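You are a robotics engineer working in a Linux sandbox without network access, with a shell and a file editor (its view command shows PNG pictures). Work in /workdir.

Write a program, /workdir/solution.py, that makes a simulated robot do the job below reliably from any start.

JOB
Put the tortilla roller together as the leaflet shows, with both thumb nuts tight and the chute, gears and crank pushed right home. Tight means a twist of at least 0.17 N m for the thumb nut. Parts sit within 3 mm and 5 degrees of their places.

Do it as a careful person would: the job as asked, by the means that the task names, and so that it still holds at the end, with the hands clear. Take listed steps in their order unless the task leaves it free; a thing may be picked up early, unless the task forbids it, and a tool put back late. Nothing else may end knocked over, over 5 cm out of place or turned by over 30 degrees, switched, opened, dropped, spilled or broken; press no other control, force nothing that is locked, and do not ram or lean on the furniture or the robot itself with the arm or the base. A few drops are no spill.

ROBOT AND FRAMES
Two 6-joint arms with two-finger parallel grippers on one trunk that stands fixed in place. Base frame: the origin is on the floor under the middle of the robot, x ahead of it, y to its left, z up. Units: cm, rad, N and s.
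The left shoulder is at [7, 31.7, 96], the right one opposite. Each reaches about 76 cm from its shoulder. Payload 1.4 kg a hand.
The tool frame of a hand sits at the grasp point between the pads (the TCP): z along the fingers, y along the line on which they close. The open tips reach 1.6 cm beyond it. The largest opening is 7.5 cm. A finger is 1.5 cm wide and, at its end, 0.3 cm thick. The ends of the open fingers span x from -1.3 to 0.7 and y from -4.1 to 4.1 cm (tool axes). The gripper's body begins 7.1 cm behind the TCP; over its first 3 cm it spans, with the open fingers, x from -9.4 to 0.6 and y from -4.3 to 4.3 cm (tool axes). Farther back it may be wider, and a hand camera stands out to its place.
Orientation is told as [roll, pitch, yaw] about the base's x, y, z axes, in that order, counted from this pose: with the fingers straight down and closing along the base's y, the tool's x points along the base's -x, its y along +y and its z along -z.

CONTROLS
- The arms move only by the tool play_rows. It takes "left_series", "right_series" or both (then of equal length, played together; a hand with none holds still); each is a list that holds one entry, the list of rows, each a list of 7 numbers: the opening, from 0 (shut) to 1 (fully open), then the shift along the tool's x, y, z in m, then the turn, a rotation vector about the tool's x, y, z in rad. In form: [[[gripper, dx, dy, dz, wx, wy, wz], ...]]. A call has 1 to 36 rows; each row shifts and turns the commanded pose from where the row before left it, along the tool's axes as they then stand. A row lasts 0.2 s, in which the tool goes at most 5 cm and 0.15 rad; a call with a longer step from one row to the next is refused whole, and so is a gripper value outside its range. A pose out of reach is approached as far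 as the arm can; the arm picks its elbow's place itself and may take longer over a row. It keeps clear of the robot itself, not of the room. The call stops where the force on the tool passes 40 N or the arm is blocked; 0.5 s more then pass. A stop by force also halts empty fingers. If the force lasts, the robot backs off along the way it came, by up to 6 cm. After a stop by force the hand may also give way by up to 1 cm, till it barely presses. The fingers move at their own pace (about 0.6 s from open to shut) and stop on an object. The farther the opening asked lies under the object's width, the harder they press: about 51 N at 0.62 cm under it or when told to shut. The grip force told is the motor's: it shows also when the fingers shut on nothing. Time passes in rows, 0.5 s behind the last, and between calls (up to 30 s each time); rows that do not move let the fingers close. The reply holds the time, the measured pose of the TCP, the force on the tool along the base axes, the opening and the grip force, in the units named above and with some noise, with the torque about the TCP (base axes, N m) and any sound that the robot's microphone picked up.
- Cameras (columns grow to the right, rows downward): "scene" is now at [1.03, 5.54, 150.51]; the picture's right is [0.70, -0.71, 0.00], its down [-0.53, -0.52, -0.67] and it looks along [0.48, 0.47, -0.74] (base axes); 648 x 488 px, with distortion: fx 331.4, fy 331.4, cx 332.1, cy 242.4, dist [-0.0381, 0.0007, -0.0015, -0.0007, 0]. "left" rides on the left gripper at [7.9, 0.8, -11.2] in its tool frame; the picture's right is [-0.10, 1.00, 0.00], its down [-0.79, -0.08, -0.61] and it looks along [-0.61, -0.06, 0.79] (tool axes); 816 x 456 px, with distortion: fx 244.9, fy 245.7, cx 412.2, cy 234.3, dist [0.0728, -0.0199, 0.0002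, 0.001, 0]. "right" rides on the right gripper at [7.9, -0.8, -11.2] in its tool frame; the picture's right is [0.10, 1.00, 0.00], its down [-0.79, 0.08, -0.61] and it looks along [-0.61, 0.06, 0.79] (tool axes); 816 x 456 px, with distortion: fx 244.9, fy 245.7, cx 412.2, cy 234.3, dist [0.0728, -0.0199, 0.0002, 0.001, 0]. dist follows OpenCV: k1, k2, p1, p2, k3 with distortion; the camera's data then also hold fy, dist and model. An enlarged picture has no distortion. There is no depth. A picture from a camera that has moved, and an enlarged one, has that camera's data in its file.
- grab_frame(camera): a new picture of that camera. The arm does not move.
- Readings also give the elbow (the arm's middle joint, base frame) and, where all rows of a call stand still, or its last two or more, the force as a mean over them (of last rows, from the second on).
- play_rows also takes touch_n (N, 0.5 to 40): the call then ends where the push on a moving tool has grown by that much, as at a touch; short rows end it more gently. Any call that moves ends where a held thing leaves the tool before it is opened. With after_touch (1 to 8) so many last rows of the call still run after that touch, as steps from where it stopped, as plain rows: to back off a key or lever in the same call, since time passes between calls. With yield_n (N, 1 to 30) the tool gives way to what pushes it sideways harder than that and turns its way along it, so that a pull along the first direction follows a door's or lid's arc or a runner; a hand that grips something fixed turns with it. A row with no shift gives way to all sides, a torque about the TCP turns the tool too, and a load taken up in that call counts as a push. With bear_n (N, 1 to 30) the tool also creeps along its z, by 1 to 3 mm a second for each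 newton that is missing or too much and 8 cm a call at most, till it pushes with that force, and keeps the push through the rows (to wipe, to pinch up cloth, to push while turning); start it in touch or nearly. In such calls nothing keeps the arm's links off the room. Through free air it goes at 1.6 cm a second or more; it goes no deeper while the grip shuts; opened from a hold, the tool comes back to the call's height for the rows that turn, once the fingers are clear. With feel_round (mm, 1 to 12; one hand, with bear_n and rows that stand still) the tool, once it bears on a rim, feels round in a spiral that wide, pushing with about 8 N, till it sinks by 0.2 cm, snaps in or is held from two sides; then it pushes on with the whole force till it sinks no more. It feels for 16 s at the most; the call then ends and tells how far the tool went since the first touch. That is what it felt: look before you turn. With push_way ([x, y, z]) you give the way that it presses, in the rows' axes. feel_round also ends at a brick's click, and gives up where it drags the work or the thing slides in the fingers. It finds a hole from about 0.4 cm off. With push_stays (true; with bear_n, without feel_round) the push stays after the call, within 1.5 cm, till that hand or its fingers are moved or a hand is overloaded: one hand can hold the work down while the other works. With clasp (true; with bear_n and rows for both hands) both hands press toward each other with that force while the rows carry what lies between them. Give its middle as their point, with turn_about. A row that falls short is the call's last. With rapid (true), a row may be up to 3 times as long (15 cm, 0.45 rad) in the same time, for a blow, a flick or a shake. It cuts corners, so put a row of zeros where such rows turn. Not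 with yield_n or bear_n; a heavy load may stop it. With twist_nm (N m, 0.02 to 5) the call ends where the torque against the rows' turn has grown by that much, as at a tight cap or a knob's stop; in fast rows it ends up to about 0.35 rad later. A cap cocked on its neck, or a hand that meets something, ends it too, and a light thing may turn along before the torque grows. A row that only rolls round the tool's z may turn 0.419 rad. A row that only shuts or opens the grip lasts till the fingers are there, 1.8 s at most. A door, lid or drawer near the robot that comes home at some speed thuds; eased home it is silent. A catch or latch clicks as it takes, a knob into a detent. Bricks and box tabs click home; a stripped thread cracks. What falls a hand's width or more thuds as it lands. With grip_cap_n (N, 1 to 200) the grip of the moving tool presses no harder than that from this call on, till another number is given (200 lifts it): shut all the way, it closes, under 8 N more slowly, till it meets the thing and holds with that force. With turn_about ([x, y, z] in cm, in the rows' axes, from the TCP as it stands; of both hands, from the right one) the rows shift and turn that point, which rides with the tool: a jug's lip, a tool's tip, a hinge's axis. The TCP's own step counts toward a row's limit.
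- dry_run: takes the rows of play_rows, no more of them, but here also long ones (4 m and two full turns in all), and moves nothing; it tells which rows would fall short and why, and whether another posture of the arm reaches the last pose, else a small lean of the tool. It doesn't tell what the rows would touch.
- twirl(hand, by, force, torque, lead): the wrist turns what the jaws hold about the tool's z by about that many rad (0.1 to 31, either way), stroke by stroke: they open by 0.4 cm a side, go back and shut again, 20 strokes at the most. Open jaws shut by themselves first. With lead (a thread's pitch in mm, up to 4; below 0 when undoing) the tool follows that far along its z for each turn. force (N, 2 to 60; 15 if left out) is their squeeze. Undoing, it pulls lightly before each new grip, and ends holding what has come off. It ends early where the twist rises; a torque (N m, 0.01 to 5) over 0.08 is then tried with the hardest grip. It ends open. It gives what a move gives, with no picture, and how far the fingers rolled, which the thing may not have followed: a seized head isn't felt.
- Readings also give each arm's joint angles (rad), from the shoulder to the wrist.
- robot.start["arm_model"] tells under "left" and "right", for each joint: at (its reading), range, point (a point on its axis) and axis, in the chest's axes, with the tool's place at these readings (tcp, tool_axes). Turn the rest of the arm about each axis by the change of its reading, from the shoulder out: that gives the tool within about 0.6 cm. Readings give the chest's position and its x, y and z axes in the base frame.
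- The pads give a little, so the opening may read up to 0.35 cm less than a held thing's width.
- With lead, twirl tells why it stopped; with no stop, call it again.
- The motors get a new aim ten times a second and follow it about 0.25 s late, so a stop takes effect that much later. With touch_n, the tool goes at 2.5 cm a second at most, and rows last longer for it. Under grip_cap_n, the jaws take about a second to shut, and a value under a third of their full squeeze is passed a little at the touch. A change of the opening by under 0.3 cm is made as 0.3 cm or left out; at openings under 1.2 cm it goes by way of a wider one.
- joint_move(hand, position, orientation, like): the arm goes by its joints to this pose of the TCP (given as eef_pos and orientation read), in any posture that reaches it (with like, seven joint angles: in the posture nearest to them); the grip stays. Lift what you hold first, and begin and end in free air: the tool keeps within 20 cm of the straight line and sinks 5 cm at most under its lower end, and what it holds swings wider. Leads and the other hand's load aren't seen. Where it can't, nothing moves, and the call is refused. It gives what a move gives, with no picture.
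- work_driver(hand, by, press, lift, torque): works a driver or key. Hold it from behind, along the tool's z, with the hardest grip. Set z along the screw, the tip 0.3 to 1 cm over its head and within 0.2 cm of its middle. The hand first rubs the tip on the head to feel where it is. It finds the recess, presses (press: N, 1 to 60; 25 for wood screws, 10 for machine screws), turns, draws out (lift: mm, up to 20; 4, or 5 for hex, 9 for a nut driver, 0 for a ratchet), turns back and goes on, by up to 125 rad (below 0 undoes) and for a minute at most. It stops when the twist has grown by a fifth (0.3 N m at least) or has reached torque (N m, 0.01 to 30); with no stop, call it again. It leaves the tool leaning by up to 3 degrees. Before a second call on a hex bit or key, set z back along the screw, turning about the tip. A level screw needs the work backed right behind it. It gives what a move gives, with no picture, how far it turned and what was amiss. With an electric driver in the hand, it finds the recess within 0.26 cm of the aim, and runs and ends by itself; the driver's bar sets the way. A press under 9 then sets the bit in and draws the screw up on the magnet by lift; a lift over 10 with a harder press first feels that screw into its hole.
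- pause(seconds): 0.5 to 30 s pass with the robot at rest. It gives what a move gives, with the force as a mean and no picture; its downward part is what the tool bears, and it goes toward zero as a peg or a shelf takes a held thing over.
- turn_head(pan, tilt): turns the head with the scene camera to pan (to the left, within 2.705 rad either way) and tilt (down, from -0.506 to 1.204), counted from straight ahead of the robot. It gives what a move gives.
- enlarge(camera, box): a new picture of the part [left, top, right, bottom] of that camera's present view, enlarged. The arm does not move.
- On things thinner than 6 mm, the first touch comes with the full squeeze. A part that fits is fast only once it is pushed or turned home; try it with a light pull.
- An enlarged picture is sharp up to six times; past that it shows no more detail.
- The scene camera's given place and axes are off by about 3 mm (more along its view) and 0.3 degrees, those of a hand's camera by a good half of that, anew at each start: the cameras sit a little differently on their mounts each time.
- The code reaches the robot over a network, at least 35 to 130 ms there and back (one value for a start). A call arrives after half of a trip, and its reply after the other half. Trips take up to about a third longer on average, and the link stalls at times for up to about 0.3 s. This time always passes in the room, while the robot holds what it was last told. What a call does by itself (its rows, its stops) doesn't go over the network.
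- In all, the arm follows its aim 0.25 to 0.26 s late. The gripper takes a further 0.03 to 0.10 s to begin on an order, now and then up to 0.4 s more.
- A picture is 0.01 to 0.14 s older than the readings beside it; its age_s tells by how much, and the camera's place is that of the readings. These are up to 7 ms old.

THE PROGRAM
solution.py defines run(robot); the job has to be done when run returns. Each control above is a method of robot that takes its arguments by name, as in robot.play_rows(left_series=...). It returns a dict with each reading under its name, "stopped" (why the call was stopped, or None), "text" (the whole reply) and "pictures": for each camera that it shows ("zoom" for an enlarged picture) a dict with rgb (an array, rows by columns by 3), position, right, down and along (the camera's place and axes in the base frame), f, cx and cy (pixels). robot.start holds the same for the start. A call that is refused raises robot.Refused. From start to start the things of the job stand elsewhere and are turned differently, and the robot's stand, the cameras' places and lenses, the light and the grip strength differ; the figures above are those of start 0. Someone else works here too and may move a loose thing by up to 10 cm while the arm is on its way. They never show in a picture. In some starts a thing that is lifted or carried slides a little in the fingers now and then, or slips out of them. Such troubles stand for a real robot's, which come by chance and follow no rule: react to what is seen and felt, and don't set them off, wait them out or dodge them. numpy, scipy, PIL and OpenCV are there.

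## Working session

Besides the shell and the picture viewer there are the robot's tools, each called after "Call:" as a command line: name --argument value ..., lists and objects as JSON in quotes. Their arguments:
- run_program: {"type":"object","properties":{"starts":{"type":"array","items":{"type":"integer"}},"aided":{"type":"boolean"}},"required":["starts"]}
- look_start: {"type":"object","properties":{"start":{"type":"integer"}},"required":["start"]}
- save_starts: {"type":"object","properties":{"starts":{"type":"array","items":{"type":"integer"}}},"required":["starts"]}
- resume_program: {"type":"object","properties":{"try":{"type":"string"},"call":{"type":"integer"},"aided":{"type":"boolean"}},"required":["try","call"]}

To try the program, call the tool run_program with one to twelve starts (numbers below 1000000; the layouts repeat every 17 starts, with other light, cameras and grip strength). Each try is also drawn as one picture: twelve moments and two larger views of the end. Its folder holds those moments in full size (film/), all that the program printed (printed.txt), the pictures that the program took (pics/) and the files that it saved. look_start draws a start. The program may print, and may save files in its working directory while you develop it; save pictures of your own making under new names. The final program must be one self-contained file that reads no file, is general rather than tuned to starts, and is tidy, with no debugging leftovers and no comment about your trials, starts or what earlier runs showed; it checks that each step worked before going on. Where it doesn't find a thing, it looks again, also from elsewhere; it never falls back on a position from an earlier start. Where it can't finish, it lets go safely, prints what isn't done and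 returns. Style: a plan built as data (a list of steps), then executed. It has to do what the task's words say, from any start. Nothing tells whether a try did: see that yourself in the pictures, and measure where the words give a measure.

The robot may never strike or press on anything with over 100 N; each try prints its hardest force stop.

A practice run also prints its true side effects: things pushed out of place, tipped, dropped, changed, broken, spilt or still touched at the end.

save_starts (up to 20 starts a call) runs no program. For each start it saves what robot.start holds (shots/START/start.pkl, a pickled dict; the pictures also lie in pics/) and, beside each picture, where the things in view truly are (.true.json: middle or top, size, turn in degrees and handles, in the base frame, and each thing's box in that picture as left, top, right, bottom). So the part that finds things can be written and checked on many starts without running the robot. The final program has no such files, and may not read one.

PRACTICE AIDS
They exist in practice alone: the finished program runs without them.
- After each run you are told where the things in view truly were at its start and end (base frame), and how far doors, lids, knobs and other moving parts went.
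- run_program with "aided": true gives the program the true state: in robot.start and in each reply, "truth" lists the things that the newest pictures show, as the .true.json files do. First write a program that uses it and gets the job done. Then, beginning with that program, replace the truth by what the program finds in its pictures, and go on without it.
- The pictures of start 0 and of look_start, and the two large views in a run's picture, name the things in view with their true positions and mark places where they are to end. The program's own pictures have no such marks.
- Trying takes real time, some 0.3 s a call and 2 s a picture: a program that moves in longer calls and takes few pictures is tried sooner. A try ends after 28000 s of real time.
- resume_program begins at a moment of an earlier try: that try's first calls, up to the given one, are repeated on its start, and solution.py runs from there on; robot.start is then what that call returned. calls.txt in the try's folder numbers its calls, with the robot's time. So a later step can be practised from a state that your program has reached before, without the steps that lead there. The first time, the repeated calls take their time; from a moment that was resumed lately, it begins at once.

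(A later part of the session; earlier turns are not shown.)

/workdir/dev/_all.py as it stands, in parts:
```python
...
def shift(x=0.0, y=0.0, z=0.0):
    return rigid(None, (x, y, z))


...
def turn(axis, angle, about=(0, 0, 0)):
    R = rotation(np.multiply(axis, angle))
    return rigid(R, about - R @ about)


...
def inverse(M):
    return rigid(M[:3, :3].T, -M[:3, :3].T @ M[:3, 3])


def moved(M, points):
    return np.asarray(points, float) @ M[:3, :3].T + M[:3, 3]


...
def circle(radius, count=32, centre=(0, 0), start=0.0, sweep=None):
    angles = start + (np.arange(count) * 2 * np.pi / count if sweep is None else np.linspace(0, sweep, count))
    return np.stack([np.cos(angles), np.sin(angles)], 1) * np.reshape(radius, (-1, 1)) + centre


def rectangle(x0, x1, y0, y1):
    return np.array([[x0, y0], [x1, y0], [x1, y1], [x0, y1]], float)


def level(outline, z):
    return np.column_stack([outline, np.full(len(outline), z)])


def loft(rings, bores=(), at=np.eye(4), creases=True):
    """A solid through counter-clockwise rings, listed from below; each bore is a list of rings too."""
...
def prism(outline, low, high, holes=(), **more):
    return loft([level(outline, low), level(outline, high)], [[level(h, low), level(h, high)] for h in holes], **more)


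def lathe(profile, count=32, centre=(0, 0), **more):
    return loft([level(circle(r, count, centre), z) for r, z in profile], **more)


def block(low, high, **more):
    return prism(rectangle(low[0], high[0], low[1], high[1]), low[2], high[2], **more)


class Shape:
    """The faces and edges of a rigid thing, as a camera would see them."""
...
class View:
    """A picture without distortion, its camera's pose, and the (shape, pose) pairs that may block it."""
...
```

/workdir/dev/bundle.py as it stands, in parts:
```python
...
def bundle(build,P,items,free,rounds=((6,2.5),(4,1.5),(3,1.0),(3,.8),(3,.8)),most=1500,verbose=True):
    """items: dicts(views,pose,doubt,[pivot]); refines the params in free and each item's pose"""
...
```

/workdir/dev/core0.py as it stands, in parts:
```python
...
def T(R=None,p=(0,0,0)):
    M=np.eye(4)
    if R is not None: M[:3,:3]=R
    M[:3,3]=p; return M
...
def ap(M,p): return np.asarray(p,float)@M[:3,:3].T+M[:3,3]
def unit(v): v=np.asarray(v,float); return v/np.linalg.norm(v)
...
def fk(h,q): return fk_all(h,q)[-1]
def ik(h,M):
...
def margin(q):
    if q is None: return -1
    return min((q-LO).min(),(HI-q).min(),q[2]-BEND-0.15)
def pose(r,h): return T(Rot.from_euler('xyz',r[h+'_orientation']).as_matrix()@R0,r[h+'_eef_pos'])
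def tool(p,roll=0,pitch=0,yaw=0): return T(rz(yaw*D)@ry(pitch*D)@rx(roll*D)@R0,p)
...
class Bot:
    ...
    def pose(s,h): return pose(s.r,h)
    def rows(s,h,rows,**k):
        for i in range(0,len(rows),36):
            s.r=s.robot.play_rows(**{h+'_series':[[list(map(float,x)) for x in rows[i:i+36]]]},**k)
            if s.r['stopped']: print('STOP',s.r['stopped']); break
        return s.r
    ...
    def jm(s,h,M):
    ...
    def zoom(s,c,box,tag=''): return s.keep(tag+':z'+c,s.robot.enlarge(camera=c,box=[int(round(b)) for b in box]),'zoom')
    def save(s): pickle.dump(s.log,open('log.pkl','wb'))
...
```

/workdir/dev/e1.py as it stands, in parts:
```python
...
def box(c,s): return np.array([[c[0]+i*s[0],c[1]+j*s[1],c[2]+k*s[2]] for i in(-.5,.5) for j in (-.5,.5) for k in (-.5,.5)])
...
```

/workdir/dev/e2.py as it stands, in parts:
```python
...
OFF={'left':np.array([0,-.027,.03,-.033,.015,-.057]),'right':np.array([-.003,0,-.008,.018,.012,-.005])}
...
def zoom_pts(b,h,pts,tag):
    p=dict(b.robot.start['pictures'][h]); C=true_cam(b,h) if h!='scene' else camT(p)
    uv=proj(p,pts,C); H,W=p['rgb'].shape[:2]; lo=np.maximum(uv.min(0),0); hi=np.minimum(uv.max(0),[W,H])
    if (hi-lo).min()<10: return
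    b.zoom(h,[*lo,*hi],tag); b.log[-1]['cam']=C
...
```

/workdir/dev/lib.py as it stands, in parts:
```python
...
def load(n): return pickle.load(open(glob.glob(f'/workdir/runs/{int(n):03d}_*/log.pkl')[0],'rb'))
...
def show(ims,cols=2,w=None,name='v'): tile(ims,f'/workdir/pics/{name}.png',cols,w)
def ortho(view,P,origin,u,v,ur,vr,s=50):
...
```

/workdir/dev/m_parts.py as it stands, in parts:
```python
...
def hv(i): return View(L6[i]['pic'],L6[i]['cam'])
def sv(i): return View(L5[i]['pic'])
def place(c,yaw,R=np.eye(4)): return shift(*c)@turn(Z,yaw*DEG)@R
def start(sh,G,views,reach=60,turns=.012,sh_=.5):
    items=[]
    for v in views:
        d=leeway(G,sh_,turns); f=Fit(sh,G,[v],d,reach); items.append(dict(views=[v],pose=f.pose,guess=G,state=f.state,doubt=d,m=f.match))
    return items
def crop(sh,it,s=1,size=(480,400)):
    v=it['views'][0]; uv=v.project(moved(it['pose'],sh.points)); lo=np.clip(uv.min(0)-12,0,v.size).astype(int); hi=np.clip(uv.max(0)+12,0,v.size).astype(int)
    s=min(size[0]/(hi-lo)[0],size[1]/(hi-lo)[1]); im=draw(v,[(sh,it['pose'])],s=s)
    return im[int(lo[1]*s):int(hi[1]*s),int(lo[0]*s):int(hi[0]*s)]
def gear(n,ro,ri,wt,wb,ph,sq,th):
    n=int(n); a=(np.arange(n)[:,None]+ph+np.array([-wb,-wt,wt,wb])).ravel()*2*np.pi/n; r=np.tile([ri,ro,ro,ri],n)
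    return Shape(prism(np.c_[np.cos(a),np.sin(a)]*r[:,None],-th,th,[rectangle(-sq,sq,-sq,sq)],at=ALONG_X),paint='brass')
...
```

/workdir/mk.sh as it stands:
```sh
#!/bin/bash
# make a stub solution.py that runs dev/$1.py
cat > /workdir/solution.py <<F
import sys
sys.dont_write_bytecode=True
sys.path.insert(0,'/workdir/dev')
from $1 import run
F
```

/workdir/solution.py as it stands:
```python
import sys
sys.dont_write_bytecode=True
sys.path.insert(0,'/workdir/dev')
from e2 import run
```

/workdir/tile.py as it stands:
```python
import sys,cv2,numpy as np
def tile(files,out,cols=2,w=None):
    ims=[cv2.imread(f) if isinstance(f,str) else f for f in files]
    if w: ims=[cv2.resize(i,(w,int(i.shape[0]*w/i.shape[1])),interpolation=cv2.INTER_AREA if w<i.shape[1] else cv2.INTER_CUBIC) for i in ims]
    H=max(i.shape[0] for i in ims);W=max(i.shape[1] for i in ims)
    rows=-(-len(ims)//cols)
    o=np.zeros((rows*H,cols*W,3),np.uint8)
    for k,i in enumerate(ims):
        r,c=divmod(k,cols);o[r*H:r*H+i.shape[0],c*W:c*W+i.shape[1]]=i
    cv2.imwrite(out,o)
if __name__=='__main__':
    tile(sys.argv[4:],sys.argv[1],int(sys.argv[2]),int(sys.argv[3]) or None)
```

View /workdir/pics/v.png

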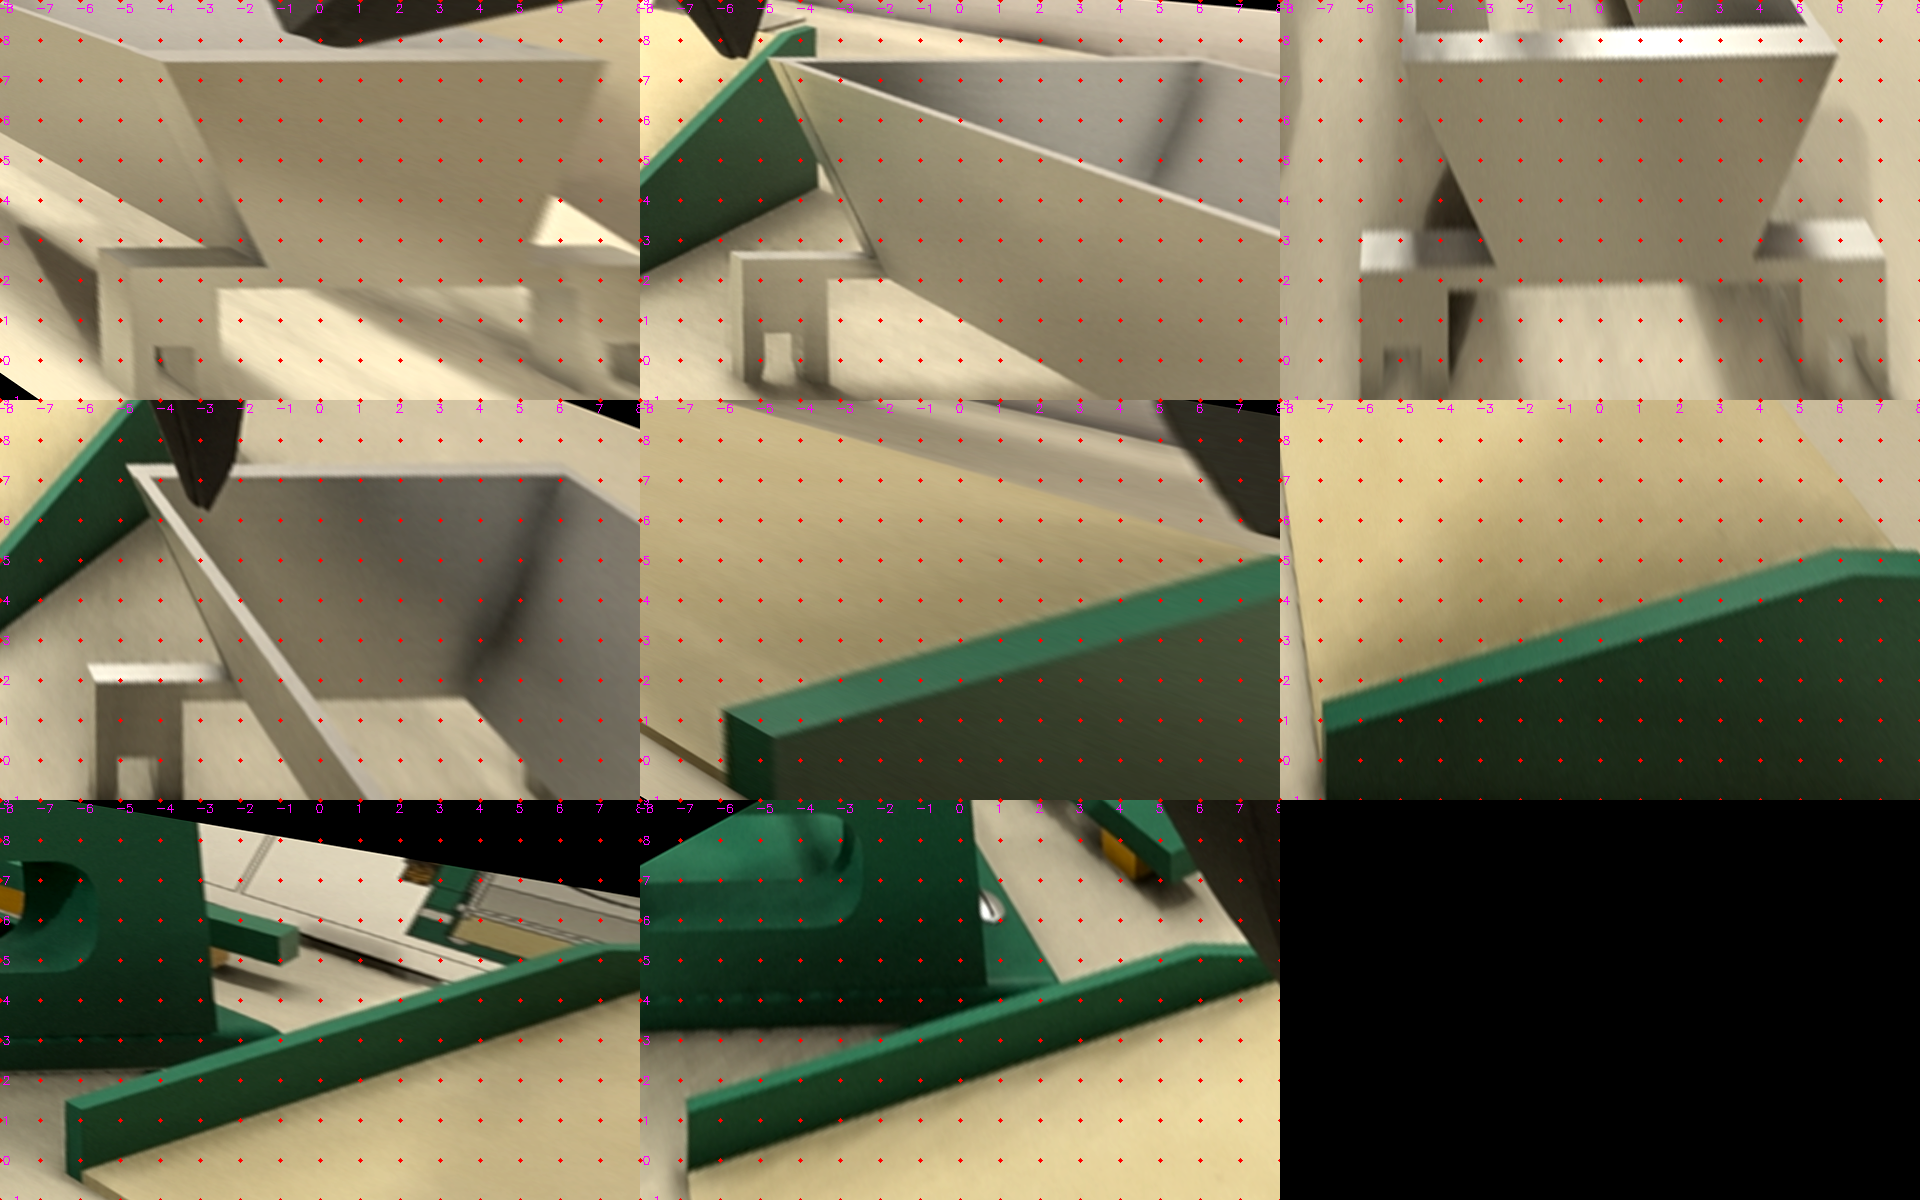

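```bash
cd /workdir/dev; cat > m_parts2.py <<'E'
from m_parts import *
def hopper(xo,t,ty,H,by,bz,lo,li,uz,sy,sw,sz,wt):
    half=np.array([[li,uz],[li,0],[sy-sw,0],[sy-sw,sz],[sy+sw,sz],[sy+sw,0],[lo,0],[lo,bz],[by,bz],[ty,H]])
    plate=np.vstack([half,half[::-1]*[-1,1]])
    k=(ty-by)/(H-bz); b0=by-k*(bz-uz)
    wall=np.array([[b0-wt,uz],[b0,uz],[ty,H],[ty-wt,H]])
    return Shape(prism(plate,xo-t,xo,at=ALONG_X),prism(plate,-xo,t-xo,at=ALONG_X),prism(wall,t-xo,xo-t,at=ALONG_X),prism(wall[::-1]*[-1,1],t-xo,xo-t,at=ALONG_X))
def chute(xo,t,l,h0,ky,H,p0,p1,pt,pe):
    wall=np.array([[-l,0],[l,0],[l,H],[ky,H],[-l,h0]])
    plate=np.array([[-l,p0-pt],[pe,p1-pt],[pe,p1],[-l,p0]])
    return Shape(prism(wall,xo-t,xo,at=ALONG_X),prism(wall,-xo,t-xo,at=ALONG_X),prism(plate,t-xo,xo-t,at=ALONG_X))
def crank(hr,h0,hl,sq,aw,at,al,er,gr,g1,g2,g3,gr0,gr3,a0):
    return Shape(prism(circle(hr),h0,hl,[rectangle(-sq,sq,-sq,sq)],at=ALONG_X),block((a0,-aw,-al+er*.8),(at,aw,-hr*.8)),lathe([(er,a0),(er,at)],32,(0,-al),at=ALONG_X),
      lathe([(gr0,at),(gr,g1),(gr,g2),(gr3,g3)],32,(0,-al),at=ALONG_X))
RR=((12,6),(10,4),(6,2.5),(4,1.5),(3,1),(3,.8))
if __name__=='__main__':
    ims=[]
    G=place((54.3,-29,74),-119); Q=dict(xo=6.4,t=.3,ty=5.3,H=7.8,by=3.15,bz=3.,lo=6.4,li=4.35,uz=2.5,sy=5.4,sw=.45,sz=1.1,wt=.3)
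    it=start(hopper(**Q),G,[hv(i) for i in range(33,37)]+[sv(10)],turns=.02,sh_=.6); Q=bundle(hopper,Q,it,[k for k in Q if k not in('xo','H')],rounds=RR); ims+=[crop(hopper(**Q),i,size=(640,480)) for i in it[:4]]
    G=place((59.4,-10.7,74),-92); Q=dict(xo=6.7,t=.35,l=7.25,h0=1.9,ky=5.7,H=5.8,p0=.35,p1=4.8,pt=.3,pe=7.2)
    it=start(chute(**Q),G,[hv(i) for i in range(37,41)]+[sv(2)],turns=.02,sh_=.6); Q=bundle(chute,Q,it,[k for k in Q if k not in('xo','H')],rounds=RR); ims+=[crop(chute(**Q),i,size=(640,480)) for i in it[:2]]
    G=place((38.6,-25.3,75.1),-92,turn(X,np.pi/2)@shift(-3.3,0,3.3)); Q=dict(hr=1.1,h0=0,hl=2.2,sq=.45,aw=.7,at=1.3,al=6.6,er=1.1,gr=1.1,g1=1.8,g2=6.1,g3=6.6,gr0=.8,gr3=.7,a0=.3)
    it=start(crank(**Q),G,[hv(i) for i in range(25,33)]+[sv(9)],turns=.03); Q=bundle(crank,Q,it,[k for k in Q if k not in('g3','h0')],rounds=RR); ims+=[crop(crank(**Q),it[i],size=(640,480)) for i in (0,2,5)]
    show(ims,3)
E
python m_parts2.py
```

```text
t=0.005~0.003, ty=5.650~0.006, by=3.074~0.007, bz=2.698~0.012, lo=6.523~0.012, li=4.364~0.012, uz=2.182~0.006, sy=5.752~0.015, sw=0.746~0.013, sz=0.819~0.015, wt=0.011~0.004
match [0.55 0.71 0.65 0.65 0.81]
t=0.006~0.002, l=7.558~0.013, h0=2.514~0.021, ky=3.311~0.043, p0=0.846~0.021, p1=5.351~0.015, pt=-0.003~0.005, pe=7.540~0.017
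match [0.76 0.65 0.63 0.8  0.77]
hr=1.089~0.001, hl=2.205~0.002, sq=0.455~0.002, aw=0.691~0.002, at=1.207~0.002, al=6.594~0.006, er=1.069~0.002, gr=1.088~0.001, g1=1.813~0.020, g2=6.359~0.007, gr0=0.914~0.005, gr3=0.778~0.008, a0=0.194~0.002
match [0.78 0.79 0.81 0.83 0.79 0.8  0.81 0.82 0.8 ]
```

View /workdir/pics/v.png

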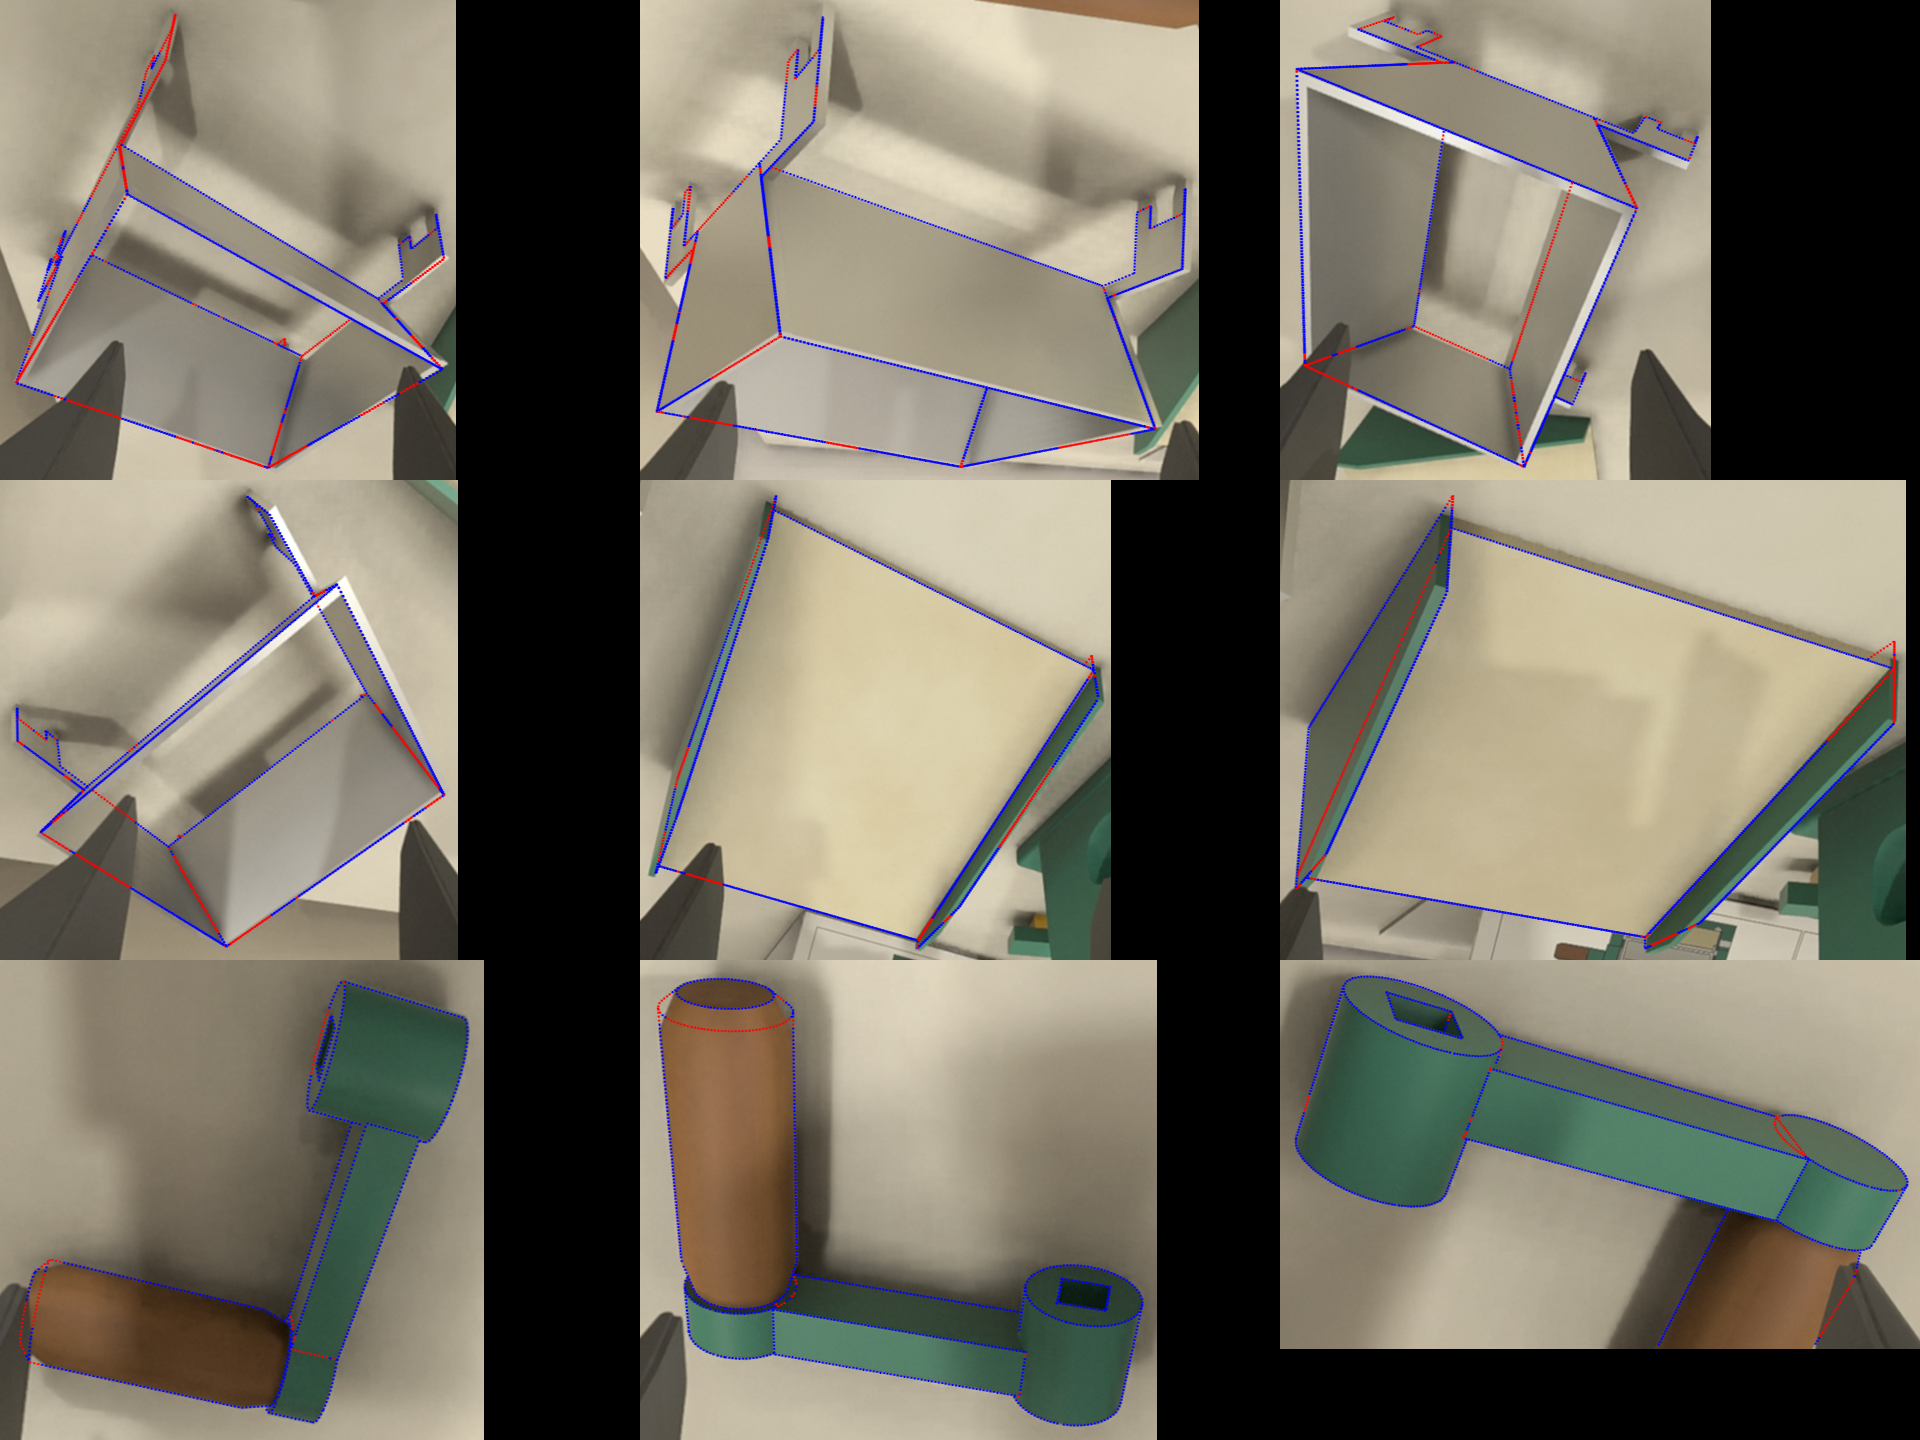

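```bash
cd /workdir/dev; cat > e3.py <<'E'
from core0 import *
from e1 import box
from e2 import OFF,zoom_pts
def run(robot):
    b=Bot(robot)
    b.jm('left',tool([24,38,101])); b.jm('right',tool([24,-30,101]))
    cam=np.array(robot.start['pictures']['scene']['position']); p=np.array([36,12,108.])
    to=unit(cam-p); z=unit(np.array([.35,1,0])-to*(to@[.35,1,0])); s=np.cross(z,to)
    for k,(x,g) in enumerate([(s,1),(-to,1),(-to,0),(-s,1),(to,1)]):
        M=T(np.array([x,np.cross(z,x),z]).T,p); b.g['right']=g; q=ik('right',M)
        if margin(q)<0: print('no',k,q); continue
        b.jm('right',M); b.rows('right',[[g,0,0,0,0,0,0]]*3)
        for c,sz in (([-2,0,-13],[22,12,34]),([-2,0,-4],[10,9,13])):
            zoom_pts(b,'scene',ap(M,box(c,sz)),'grip'); b.log[-1]['tool']=fk('right',ik('right',b.pose('right'))+OFF['right'])
    b.jm('right',tool([30,-20,98]))
    for g in (1,.6,.3,0):
        b.rows('right',[[g,0,0,0,0,0,0]]*4); b.zoom('right',[270,180,560,340],'own')
    b.save()
E
cd ..; ./mk.sh e3; cd dev; python - <<'E'
from m_parts2 import *
ims=[]; R2=((6,2.5),(4,1.5),(3,1),(3,.8),(3,.8))
G=place((54.3,-29,74),-119); Q=dict(xo=6.4,t=.3,ty=5.5,H=7.8,by=3.1,bz=2.9,lo=6.45,li=4.35,uz=2.4,sy=5.4,sw=.45,sz=1.1,wt=.3)
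it=start(hopper(**Q),G,[hv(i) for i in range(33,37)]+[sv(10)],turns=.02,sh_=.6); Q=bundle(hopper,Q,it,[k for k in Q if k not in('xo','H','t','wt')],rounds=R2); Q=bundle(hopper,Q,it,[k for k in Q if k not in('xo',)],rounds=R2[-2:]); ims+=[crop(hopper(**Q),i,size=(640,480)) for i in it[:3]]
G=place((59.4,-10.7,74),-92); Q=dict(xo=6.7,t=.3,l=7.25,h0=1.8,ky=5.7,H=5.8,p0=.35,p1=4.8,pt=.3,pe=7.2)
it=start(chute(**Q),G,[hv(i) for i in range(37,41)]+[sv(2)],turns=.02,sh_=.6); Q=bundle(chute,Q,it,[k for k in Q if k not in('xo','H','t','pt','l')],rounds=R2); Q=bundle(chute,Q,it,[k for k in Q if k not in('xo',)],rounds=R2[-2:]); ims+=[crop(chute(**Q),i,size=(640,480)) for i in it[:3]]
show(ims,3)
E
```

```text
ty=5.350~0.005, by=3.039~0.005, bz=2.993~0.007, lo=6.392~0.008, li=4.293~0.011, uz=2.494~0.006, sy=5.396~0.011, sw=0.479~0.010, sz=1.188~0.021
match [0.71 0.7  0.77 0.72 0.81]
t=0.315~0.002, ty=5.355~0.005, H=7.798~0.017, by=3.039~0.005, bz=2.991~0.018, lo=6.384~0.008, li=4.293~0.012, uz=2.509~0.017, sy=5.393~0.011, sw=0.482~0.010, sz=1.199~0.026, wt=0.321~0.004
match [0.71 0.7  0.78 0.72 0.82]
h0=1.789~0.013, ky=5.226~0.036, p0=0.284~0.011, p1=5.258~0.012, pe=7.230~0.013
match [0.85 0.89 0.87 0.86 0.86]
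t=0.300~0.002, l=7.251~0.010, h0=1.792~0.014, ky=5.246~0.038, H=5.830~0.022, p0=0.291~0.012, p1=5.281~0.023, pt=0.313~0.005, pe=7.228~0.014
match [0.86 0.89 0.87 0.86 0.86]
```

View /workdir/pics/v.png

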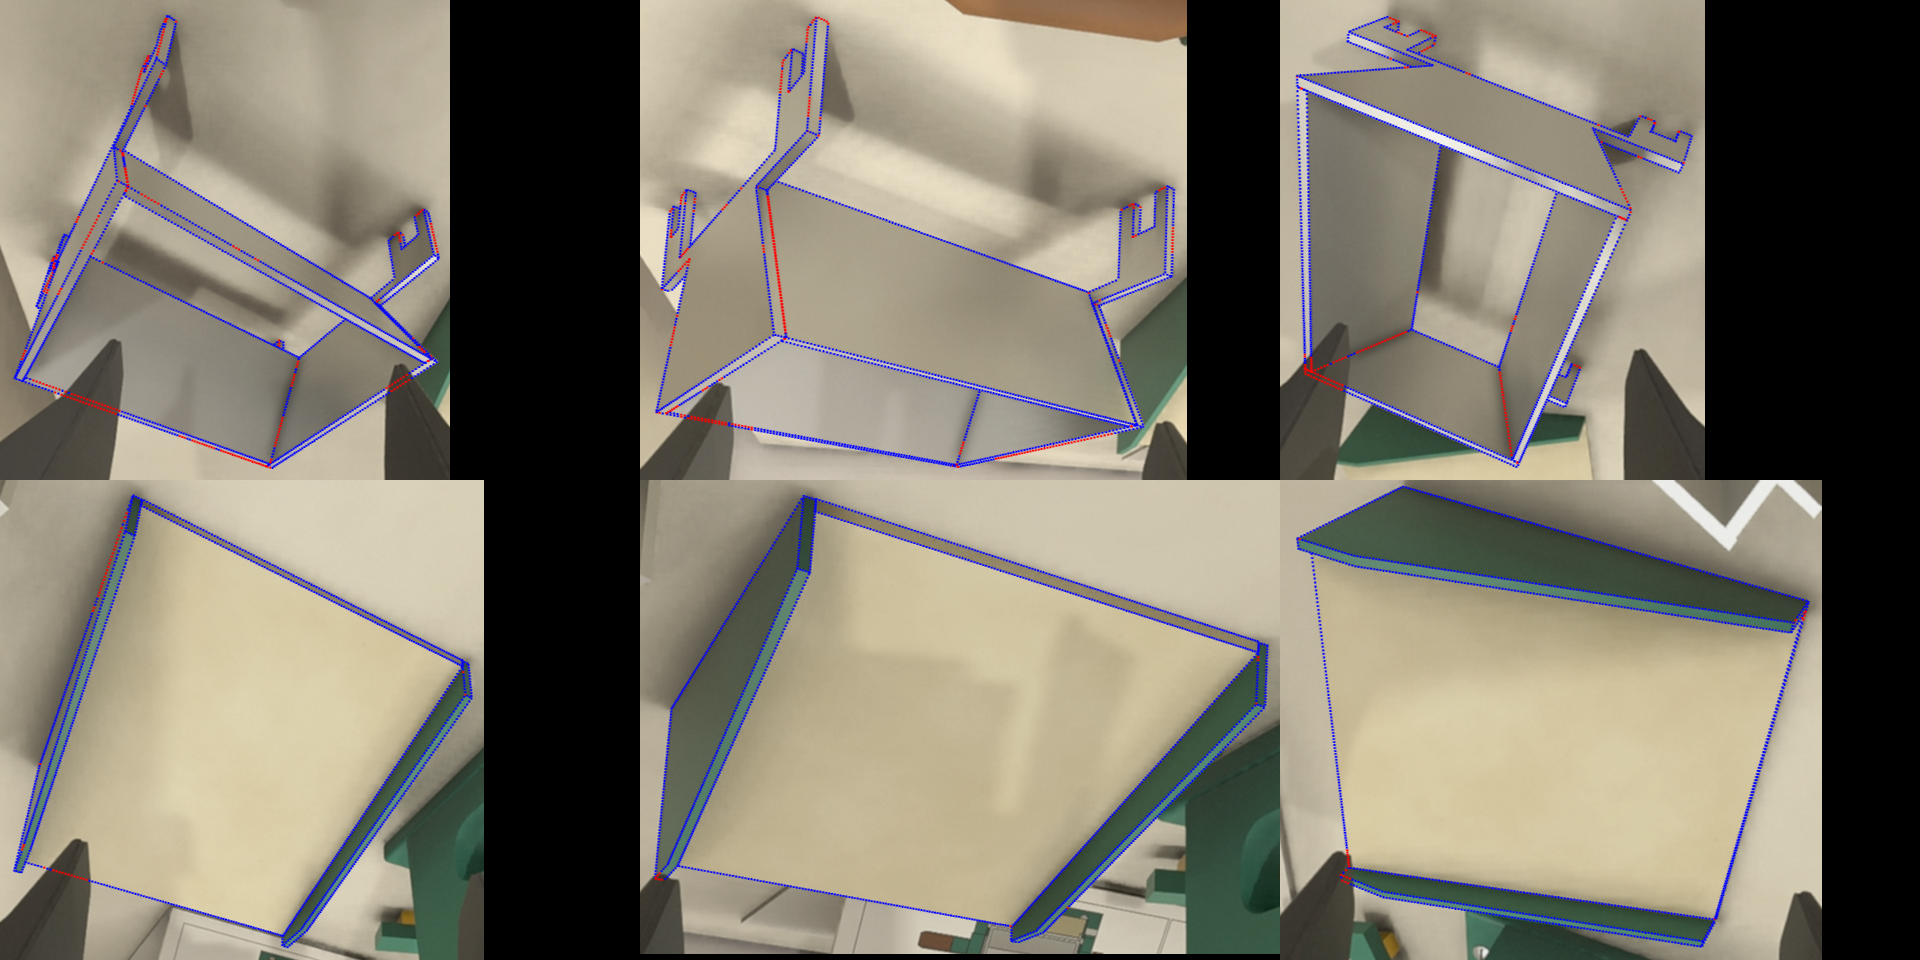

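Call:
run_program --starts '[1]' --aided true

```text
start 1: the program ran to its end; ended at 29 s after 23 calls; force stops 0; side effects: none; picture: runs/007_start1/film.png
truly, at the start (base frame, cm): tortilla chute middle [59.4, -10.7, 76.9], turned -92.0 degrees; plain roller middle [64.6, 35.9, 76.8], turned -87.0 degrees; forming roller middle [57.4, 35.1, 76.8], turned -87.0 degrees; bearing bar middle [69.0, 6.9, 75.0], turned -161.0 degrees; bearing bar middle [36.7, 12.9, 75.0], turned -118.0 degrees; roller gear middle [47.0, 42.5, 76.8], turned -55.0 degrees; roller gear middle [36.5, 26.2, 76.0], turned -37.0 degrees; roller crank middle [38.6, -25.3, 75.1], turned -92.0 degrees; dough hopper middle [54.3, -29.0, 77.9], turned -119.0 degrees; thumb nut middle [37.8, 6.0, 74.8], turned -88.0 degrees; thumb nut middle [41.1, -8.3, 74.8], turned 109.0 degrees; drying board middle [57.2, 35.3, 74.7], turned -87.0 degrees
truly, at the end (base frame, cm): tortilla chute middle [59.4, -10.7, 76.9], turned -92.0 degrees; plain roller middle [64.6, 35.9, 76.8], turned -87.0 degrees; forming roller middle [57.4, 35.1, 76.8], turned -87.0 degrees; bearing bar middle [69.0, 6.9, 75.0], turned -161.0 degrees; bearing bar middle [36.7, 12.9, 75.0], turned -118.0 degrees; roller gear middle [47.0, 42.5, 76.8], turned -55.0 degrees; roller gear middle [36.5, 26.2, 76.0], turned -37.0 degrees; roller crank middle [38.6, -25.3, 75.1], turned -92.0 degrees; dough hopper middle [54.3, -29.0, 77.9], turned -119.0 degrees; thumb nut middle [37.8, 6.0, 74.8], turned -88.0 degrees; thumb nut middle [41.1, -8.3, 74.8], turned 109.0 degrees; drying board middle [57.2, 35.3, 74.7], turned -87.0 degrees
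no 0 [ 0.83375944  0.58592046  2.21057009 -1.64181671 -0.60085188 -1.96470594]
no 4 [ 0.71824827  0.72246469  2.00066424 -1.60573514 -0.70565589  2.80892551]
```

```bash
cd /workdir/dev; python - <<'E'
from lib import *
L=load(7); print([(i,e['tag']) for i,e in enumerate(L)])
def o(i,org,u,v,ur,vr,s):
    v_=View(L[i]['pic']); v_.rgb=(255*(v_.rgb/255.)**.6).astype(np.uint8); print(i,moved(inverse(L[i]['tool']),v_.pose[:3,3])); return ortho(v_,L[i]['tool'],org,u,v,ur,vr,s)
ims=[o(4,(0,0,0),Z,X,(-31,3),(-15,12),28),o(5,(0,-3.8,0),Z,X,(-12,3),(-10,2),63),o(1,(-1,0,0),Z,Y,(-12,3),(-6,6),63),o(0,(-4.4,0,0),Z,Y,(-31,3),(-13,13),28)]
show(ims,2)
E
```

```text
[(0, 'grip:zscene'), (1, 'grip:zscene'), (2, 'grip:zscene'), (3, 'grip:zscene'), (4, 'grip:zscene'), (5, 'grip:zscene'), (6, 'own:zright'), (7, 'own:zright'), (8, 'own:zright'), (9, 'own:zright')]
4 [ 0.245 54.724 -0.727]
5 [ 0.245 54.724 -0.727]
1 [-54.756   0.504  -0.578]
0 [-54.756   0.504  -0.578]
```

View /workdir/pics/v.png

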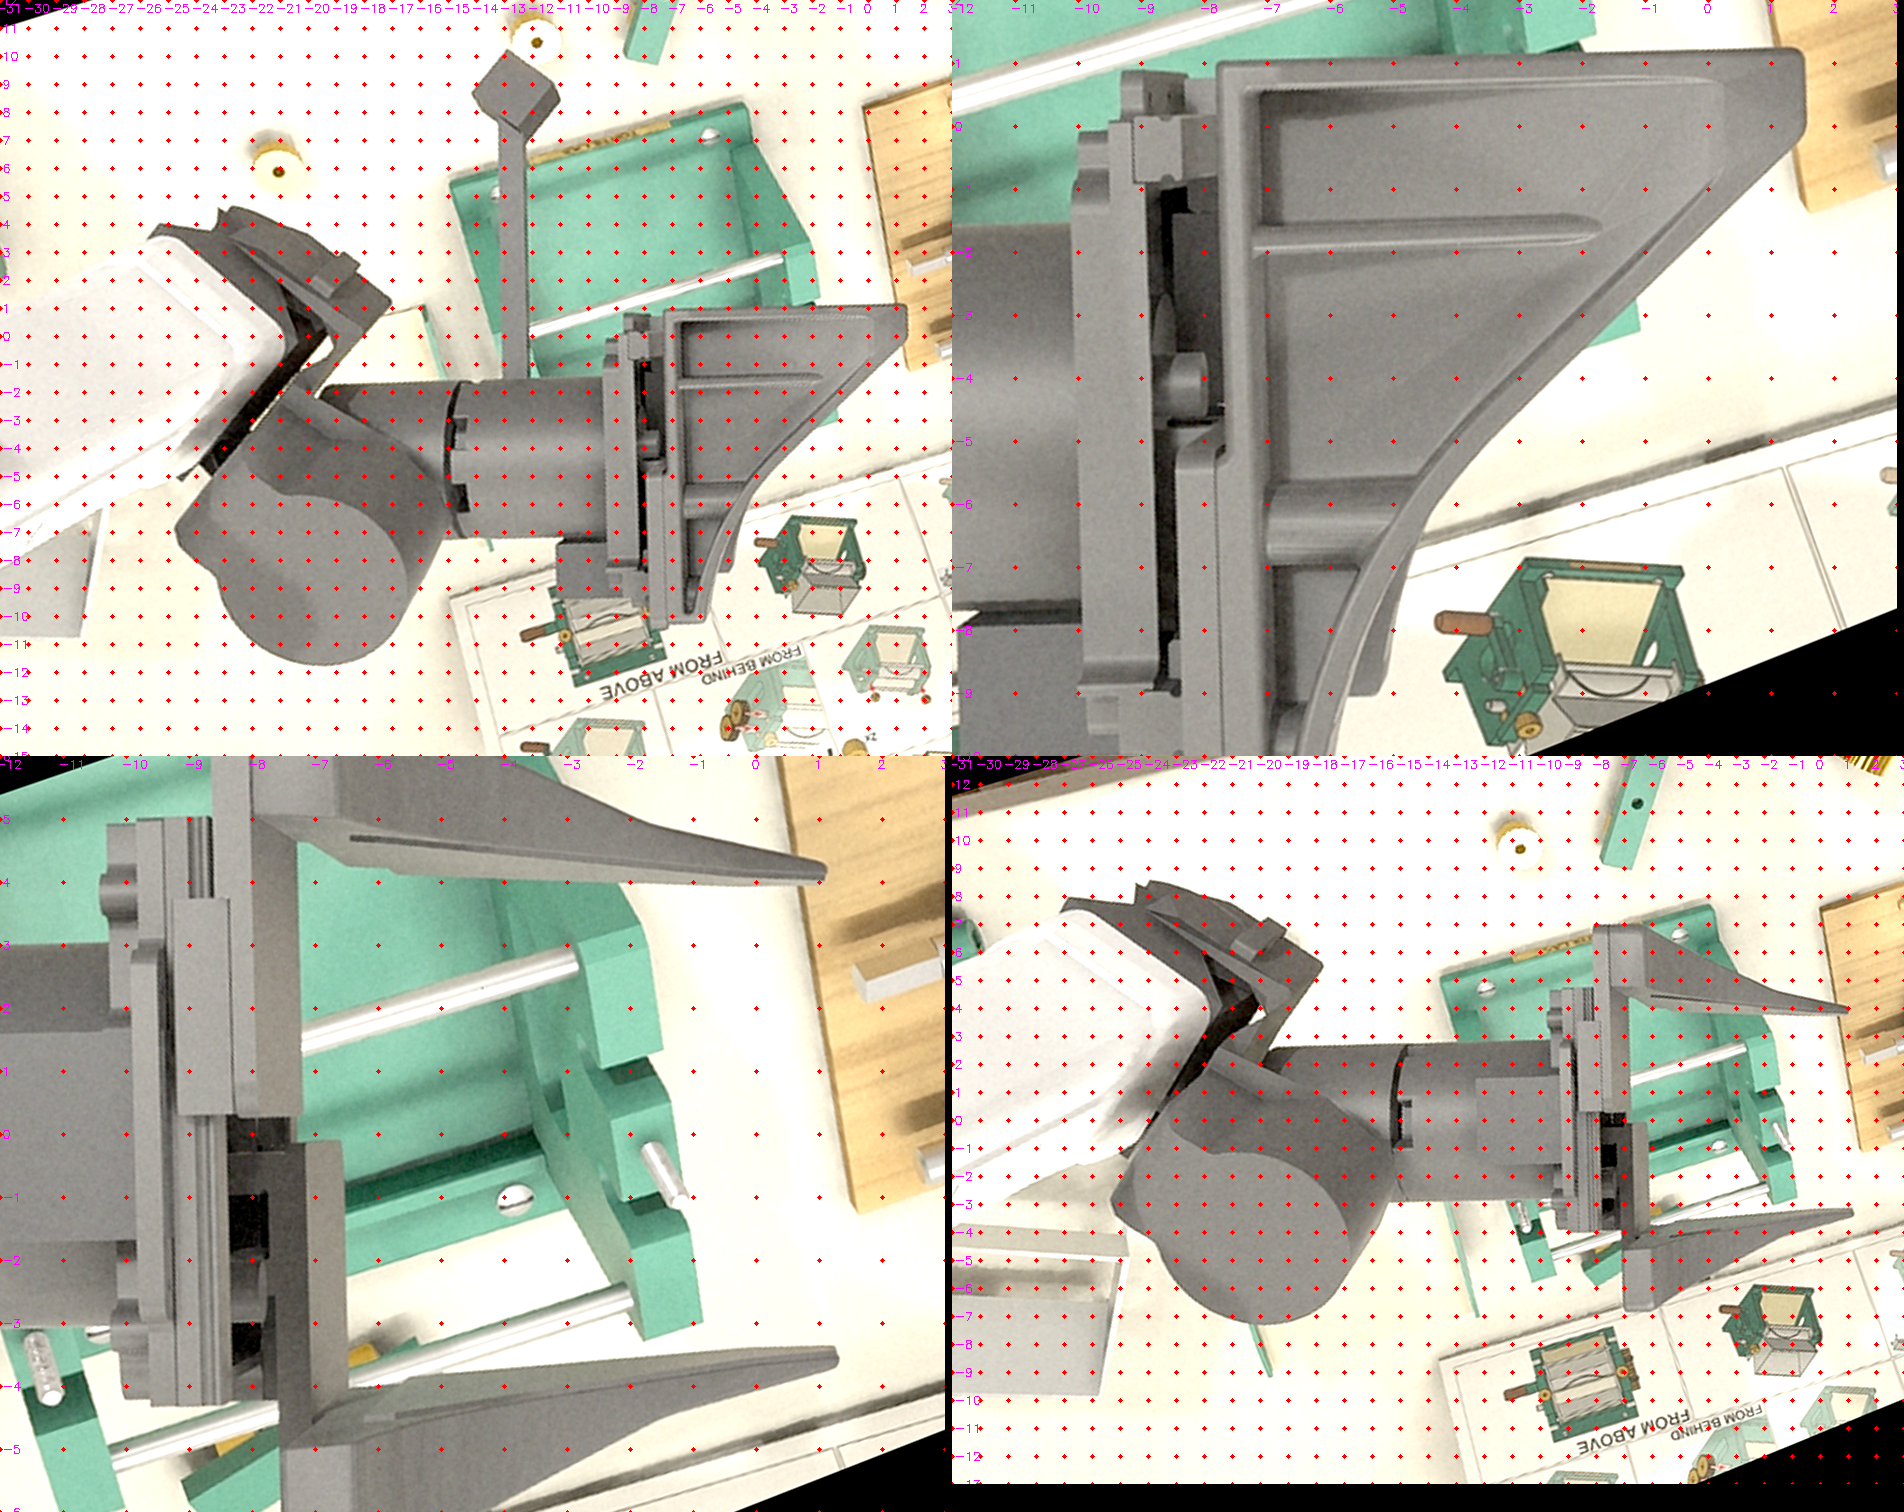

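```bash
cd /workdir/dev; cat > m_parts3.py <<'E'
from m_parts2 import *
def roller(r,bl,ch,sr,s0,s1,sq,c,c2,right,rs,re):
    def sqend(a,b): return loft([level(rectangle(-k,k,-k,k),z) for k,z in[(sq,a),(sq,b-c2),(sq-c,b)]],at=ALONG_X)
    s=[lathe([(r-ch,-bl),(r,-bl+ch),(r,bl-ch),(r-ch,bl)],48,at=ALONG_X),lathe([(sr,-s0),(sr,-bl)],24,at=ALONG_X)]
    p,f,k=sqend(s0,s1); s.append((moved(turn(Z,np.pi),p),f,k))
    if right: s+=[lathe([(sr,bl),(sr,rs)],24,at=ALONG_X),sqend(rs,re)]
    else: s+=[lathe([(sr,bl),(sr,re-c),(sr-c,re)],24,at=ALONG_X)]
    return Shape(*s)
R2=((6,2.5),(4,1.5),(3,1),(3,.8),(3,.8))
if __name__=='__main__':
    ims=[]
    G=place((57.4,35.1,76.8),-87,shift(-.2,0,0)@turn(X,-5*DEG)); Q=dict(r=2,bl=6.7,ch=.15,sr=.6,s0=8.6,s1=10.6,sq=.425,c=.05,c2=.1,right=1,rs=8.6,re=11)
    idx=list(range(13,24)); it=start(roller(**Q),G,[hv(i) for i in idx]+[sv(4)],turns=.02); Q=bundle(roller,Q,it,['bl','ch','sr','s0','s1','sq','rs','re'],rounds=RR); ims+=[crop(roller(**Q),it[i],size=(640,480)) for i in(1,5,6,8,9)]
    G=place((64.6,35.9,76.8),-87,shift(.3,0,0)@turn(X,-5*DEG)); Q.update(right=0,re=10)
    it=start(roller(**Q),G,[hv(23),hv(24),sv(3)],turns=.02); Q=bundle(roller,Q,it,['bl','s0','s1','re'],rounds=RR); ims+=[crop(roller(**Q),it[i],size=(640,480)) for i in(0,)]
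    G=place((36.5,26.2,76),-37); P=dict(n=26,ro=2,ri=1.75,wt=.12,wb=.3,ph=.6,sq=.45,th=.8)
    it=start(gear(**P),G,[hv(i) for i in range(6)]); P=bundle(gear,P,it,['ri','wt','wb','ph','sq','ro'],rounds=RR); ims+=[crop(gear(**P),it[i],size=(640,480)) for i in(1,2,4)]
    show(ims,3)
E
python m_parts3.py
```

```text
bl=6.641~0.004, ch=0.001~0.001, sr=0.602~0.001, s0=8.555~0.006, s1=10.533~0.007, sq=0.422~0.001, rs=8.600~0.006, re=10.880~0.007
match [0.8  0.82 0.78 0.75 0.82 0.81 0.82 0.82 0.8  0.7  0.81 0.82]
bl=6.610~0.007, s0=8.446~0.011, s1=10.369~0.013, re=9.740~0.012
match [0.77 0.82 0.8 ]
ri=1.799~0.004, wt=0.000~0.001, wb=0.500~0.002, ph=0.605~0.017, sq=0.433~0.003, ro=2.096~0.004
match [0.65 0.69 0.66 0.52 0.64 0.5 ]
```

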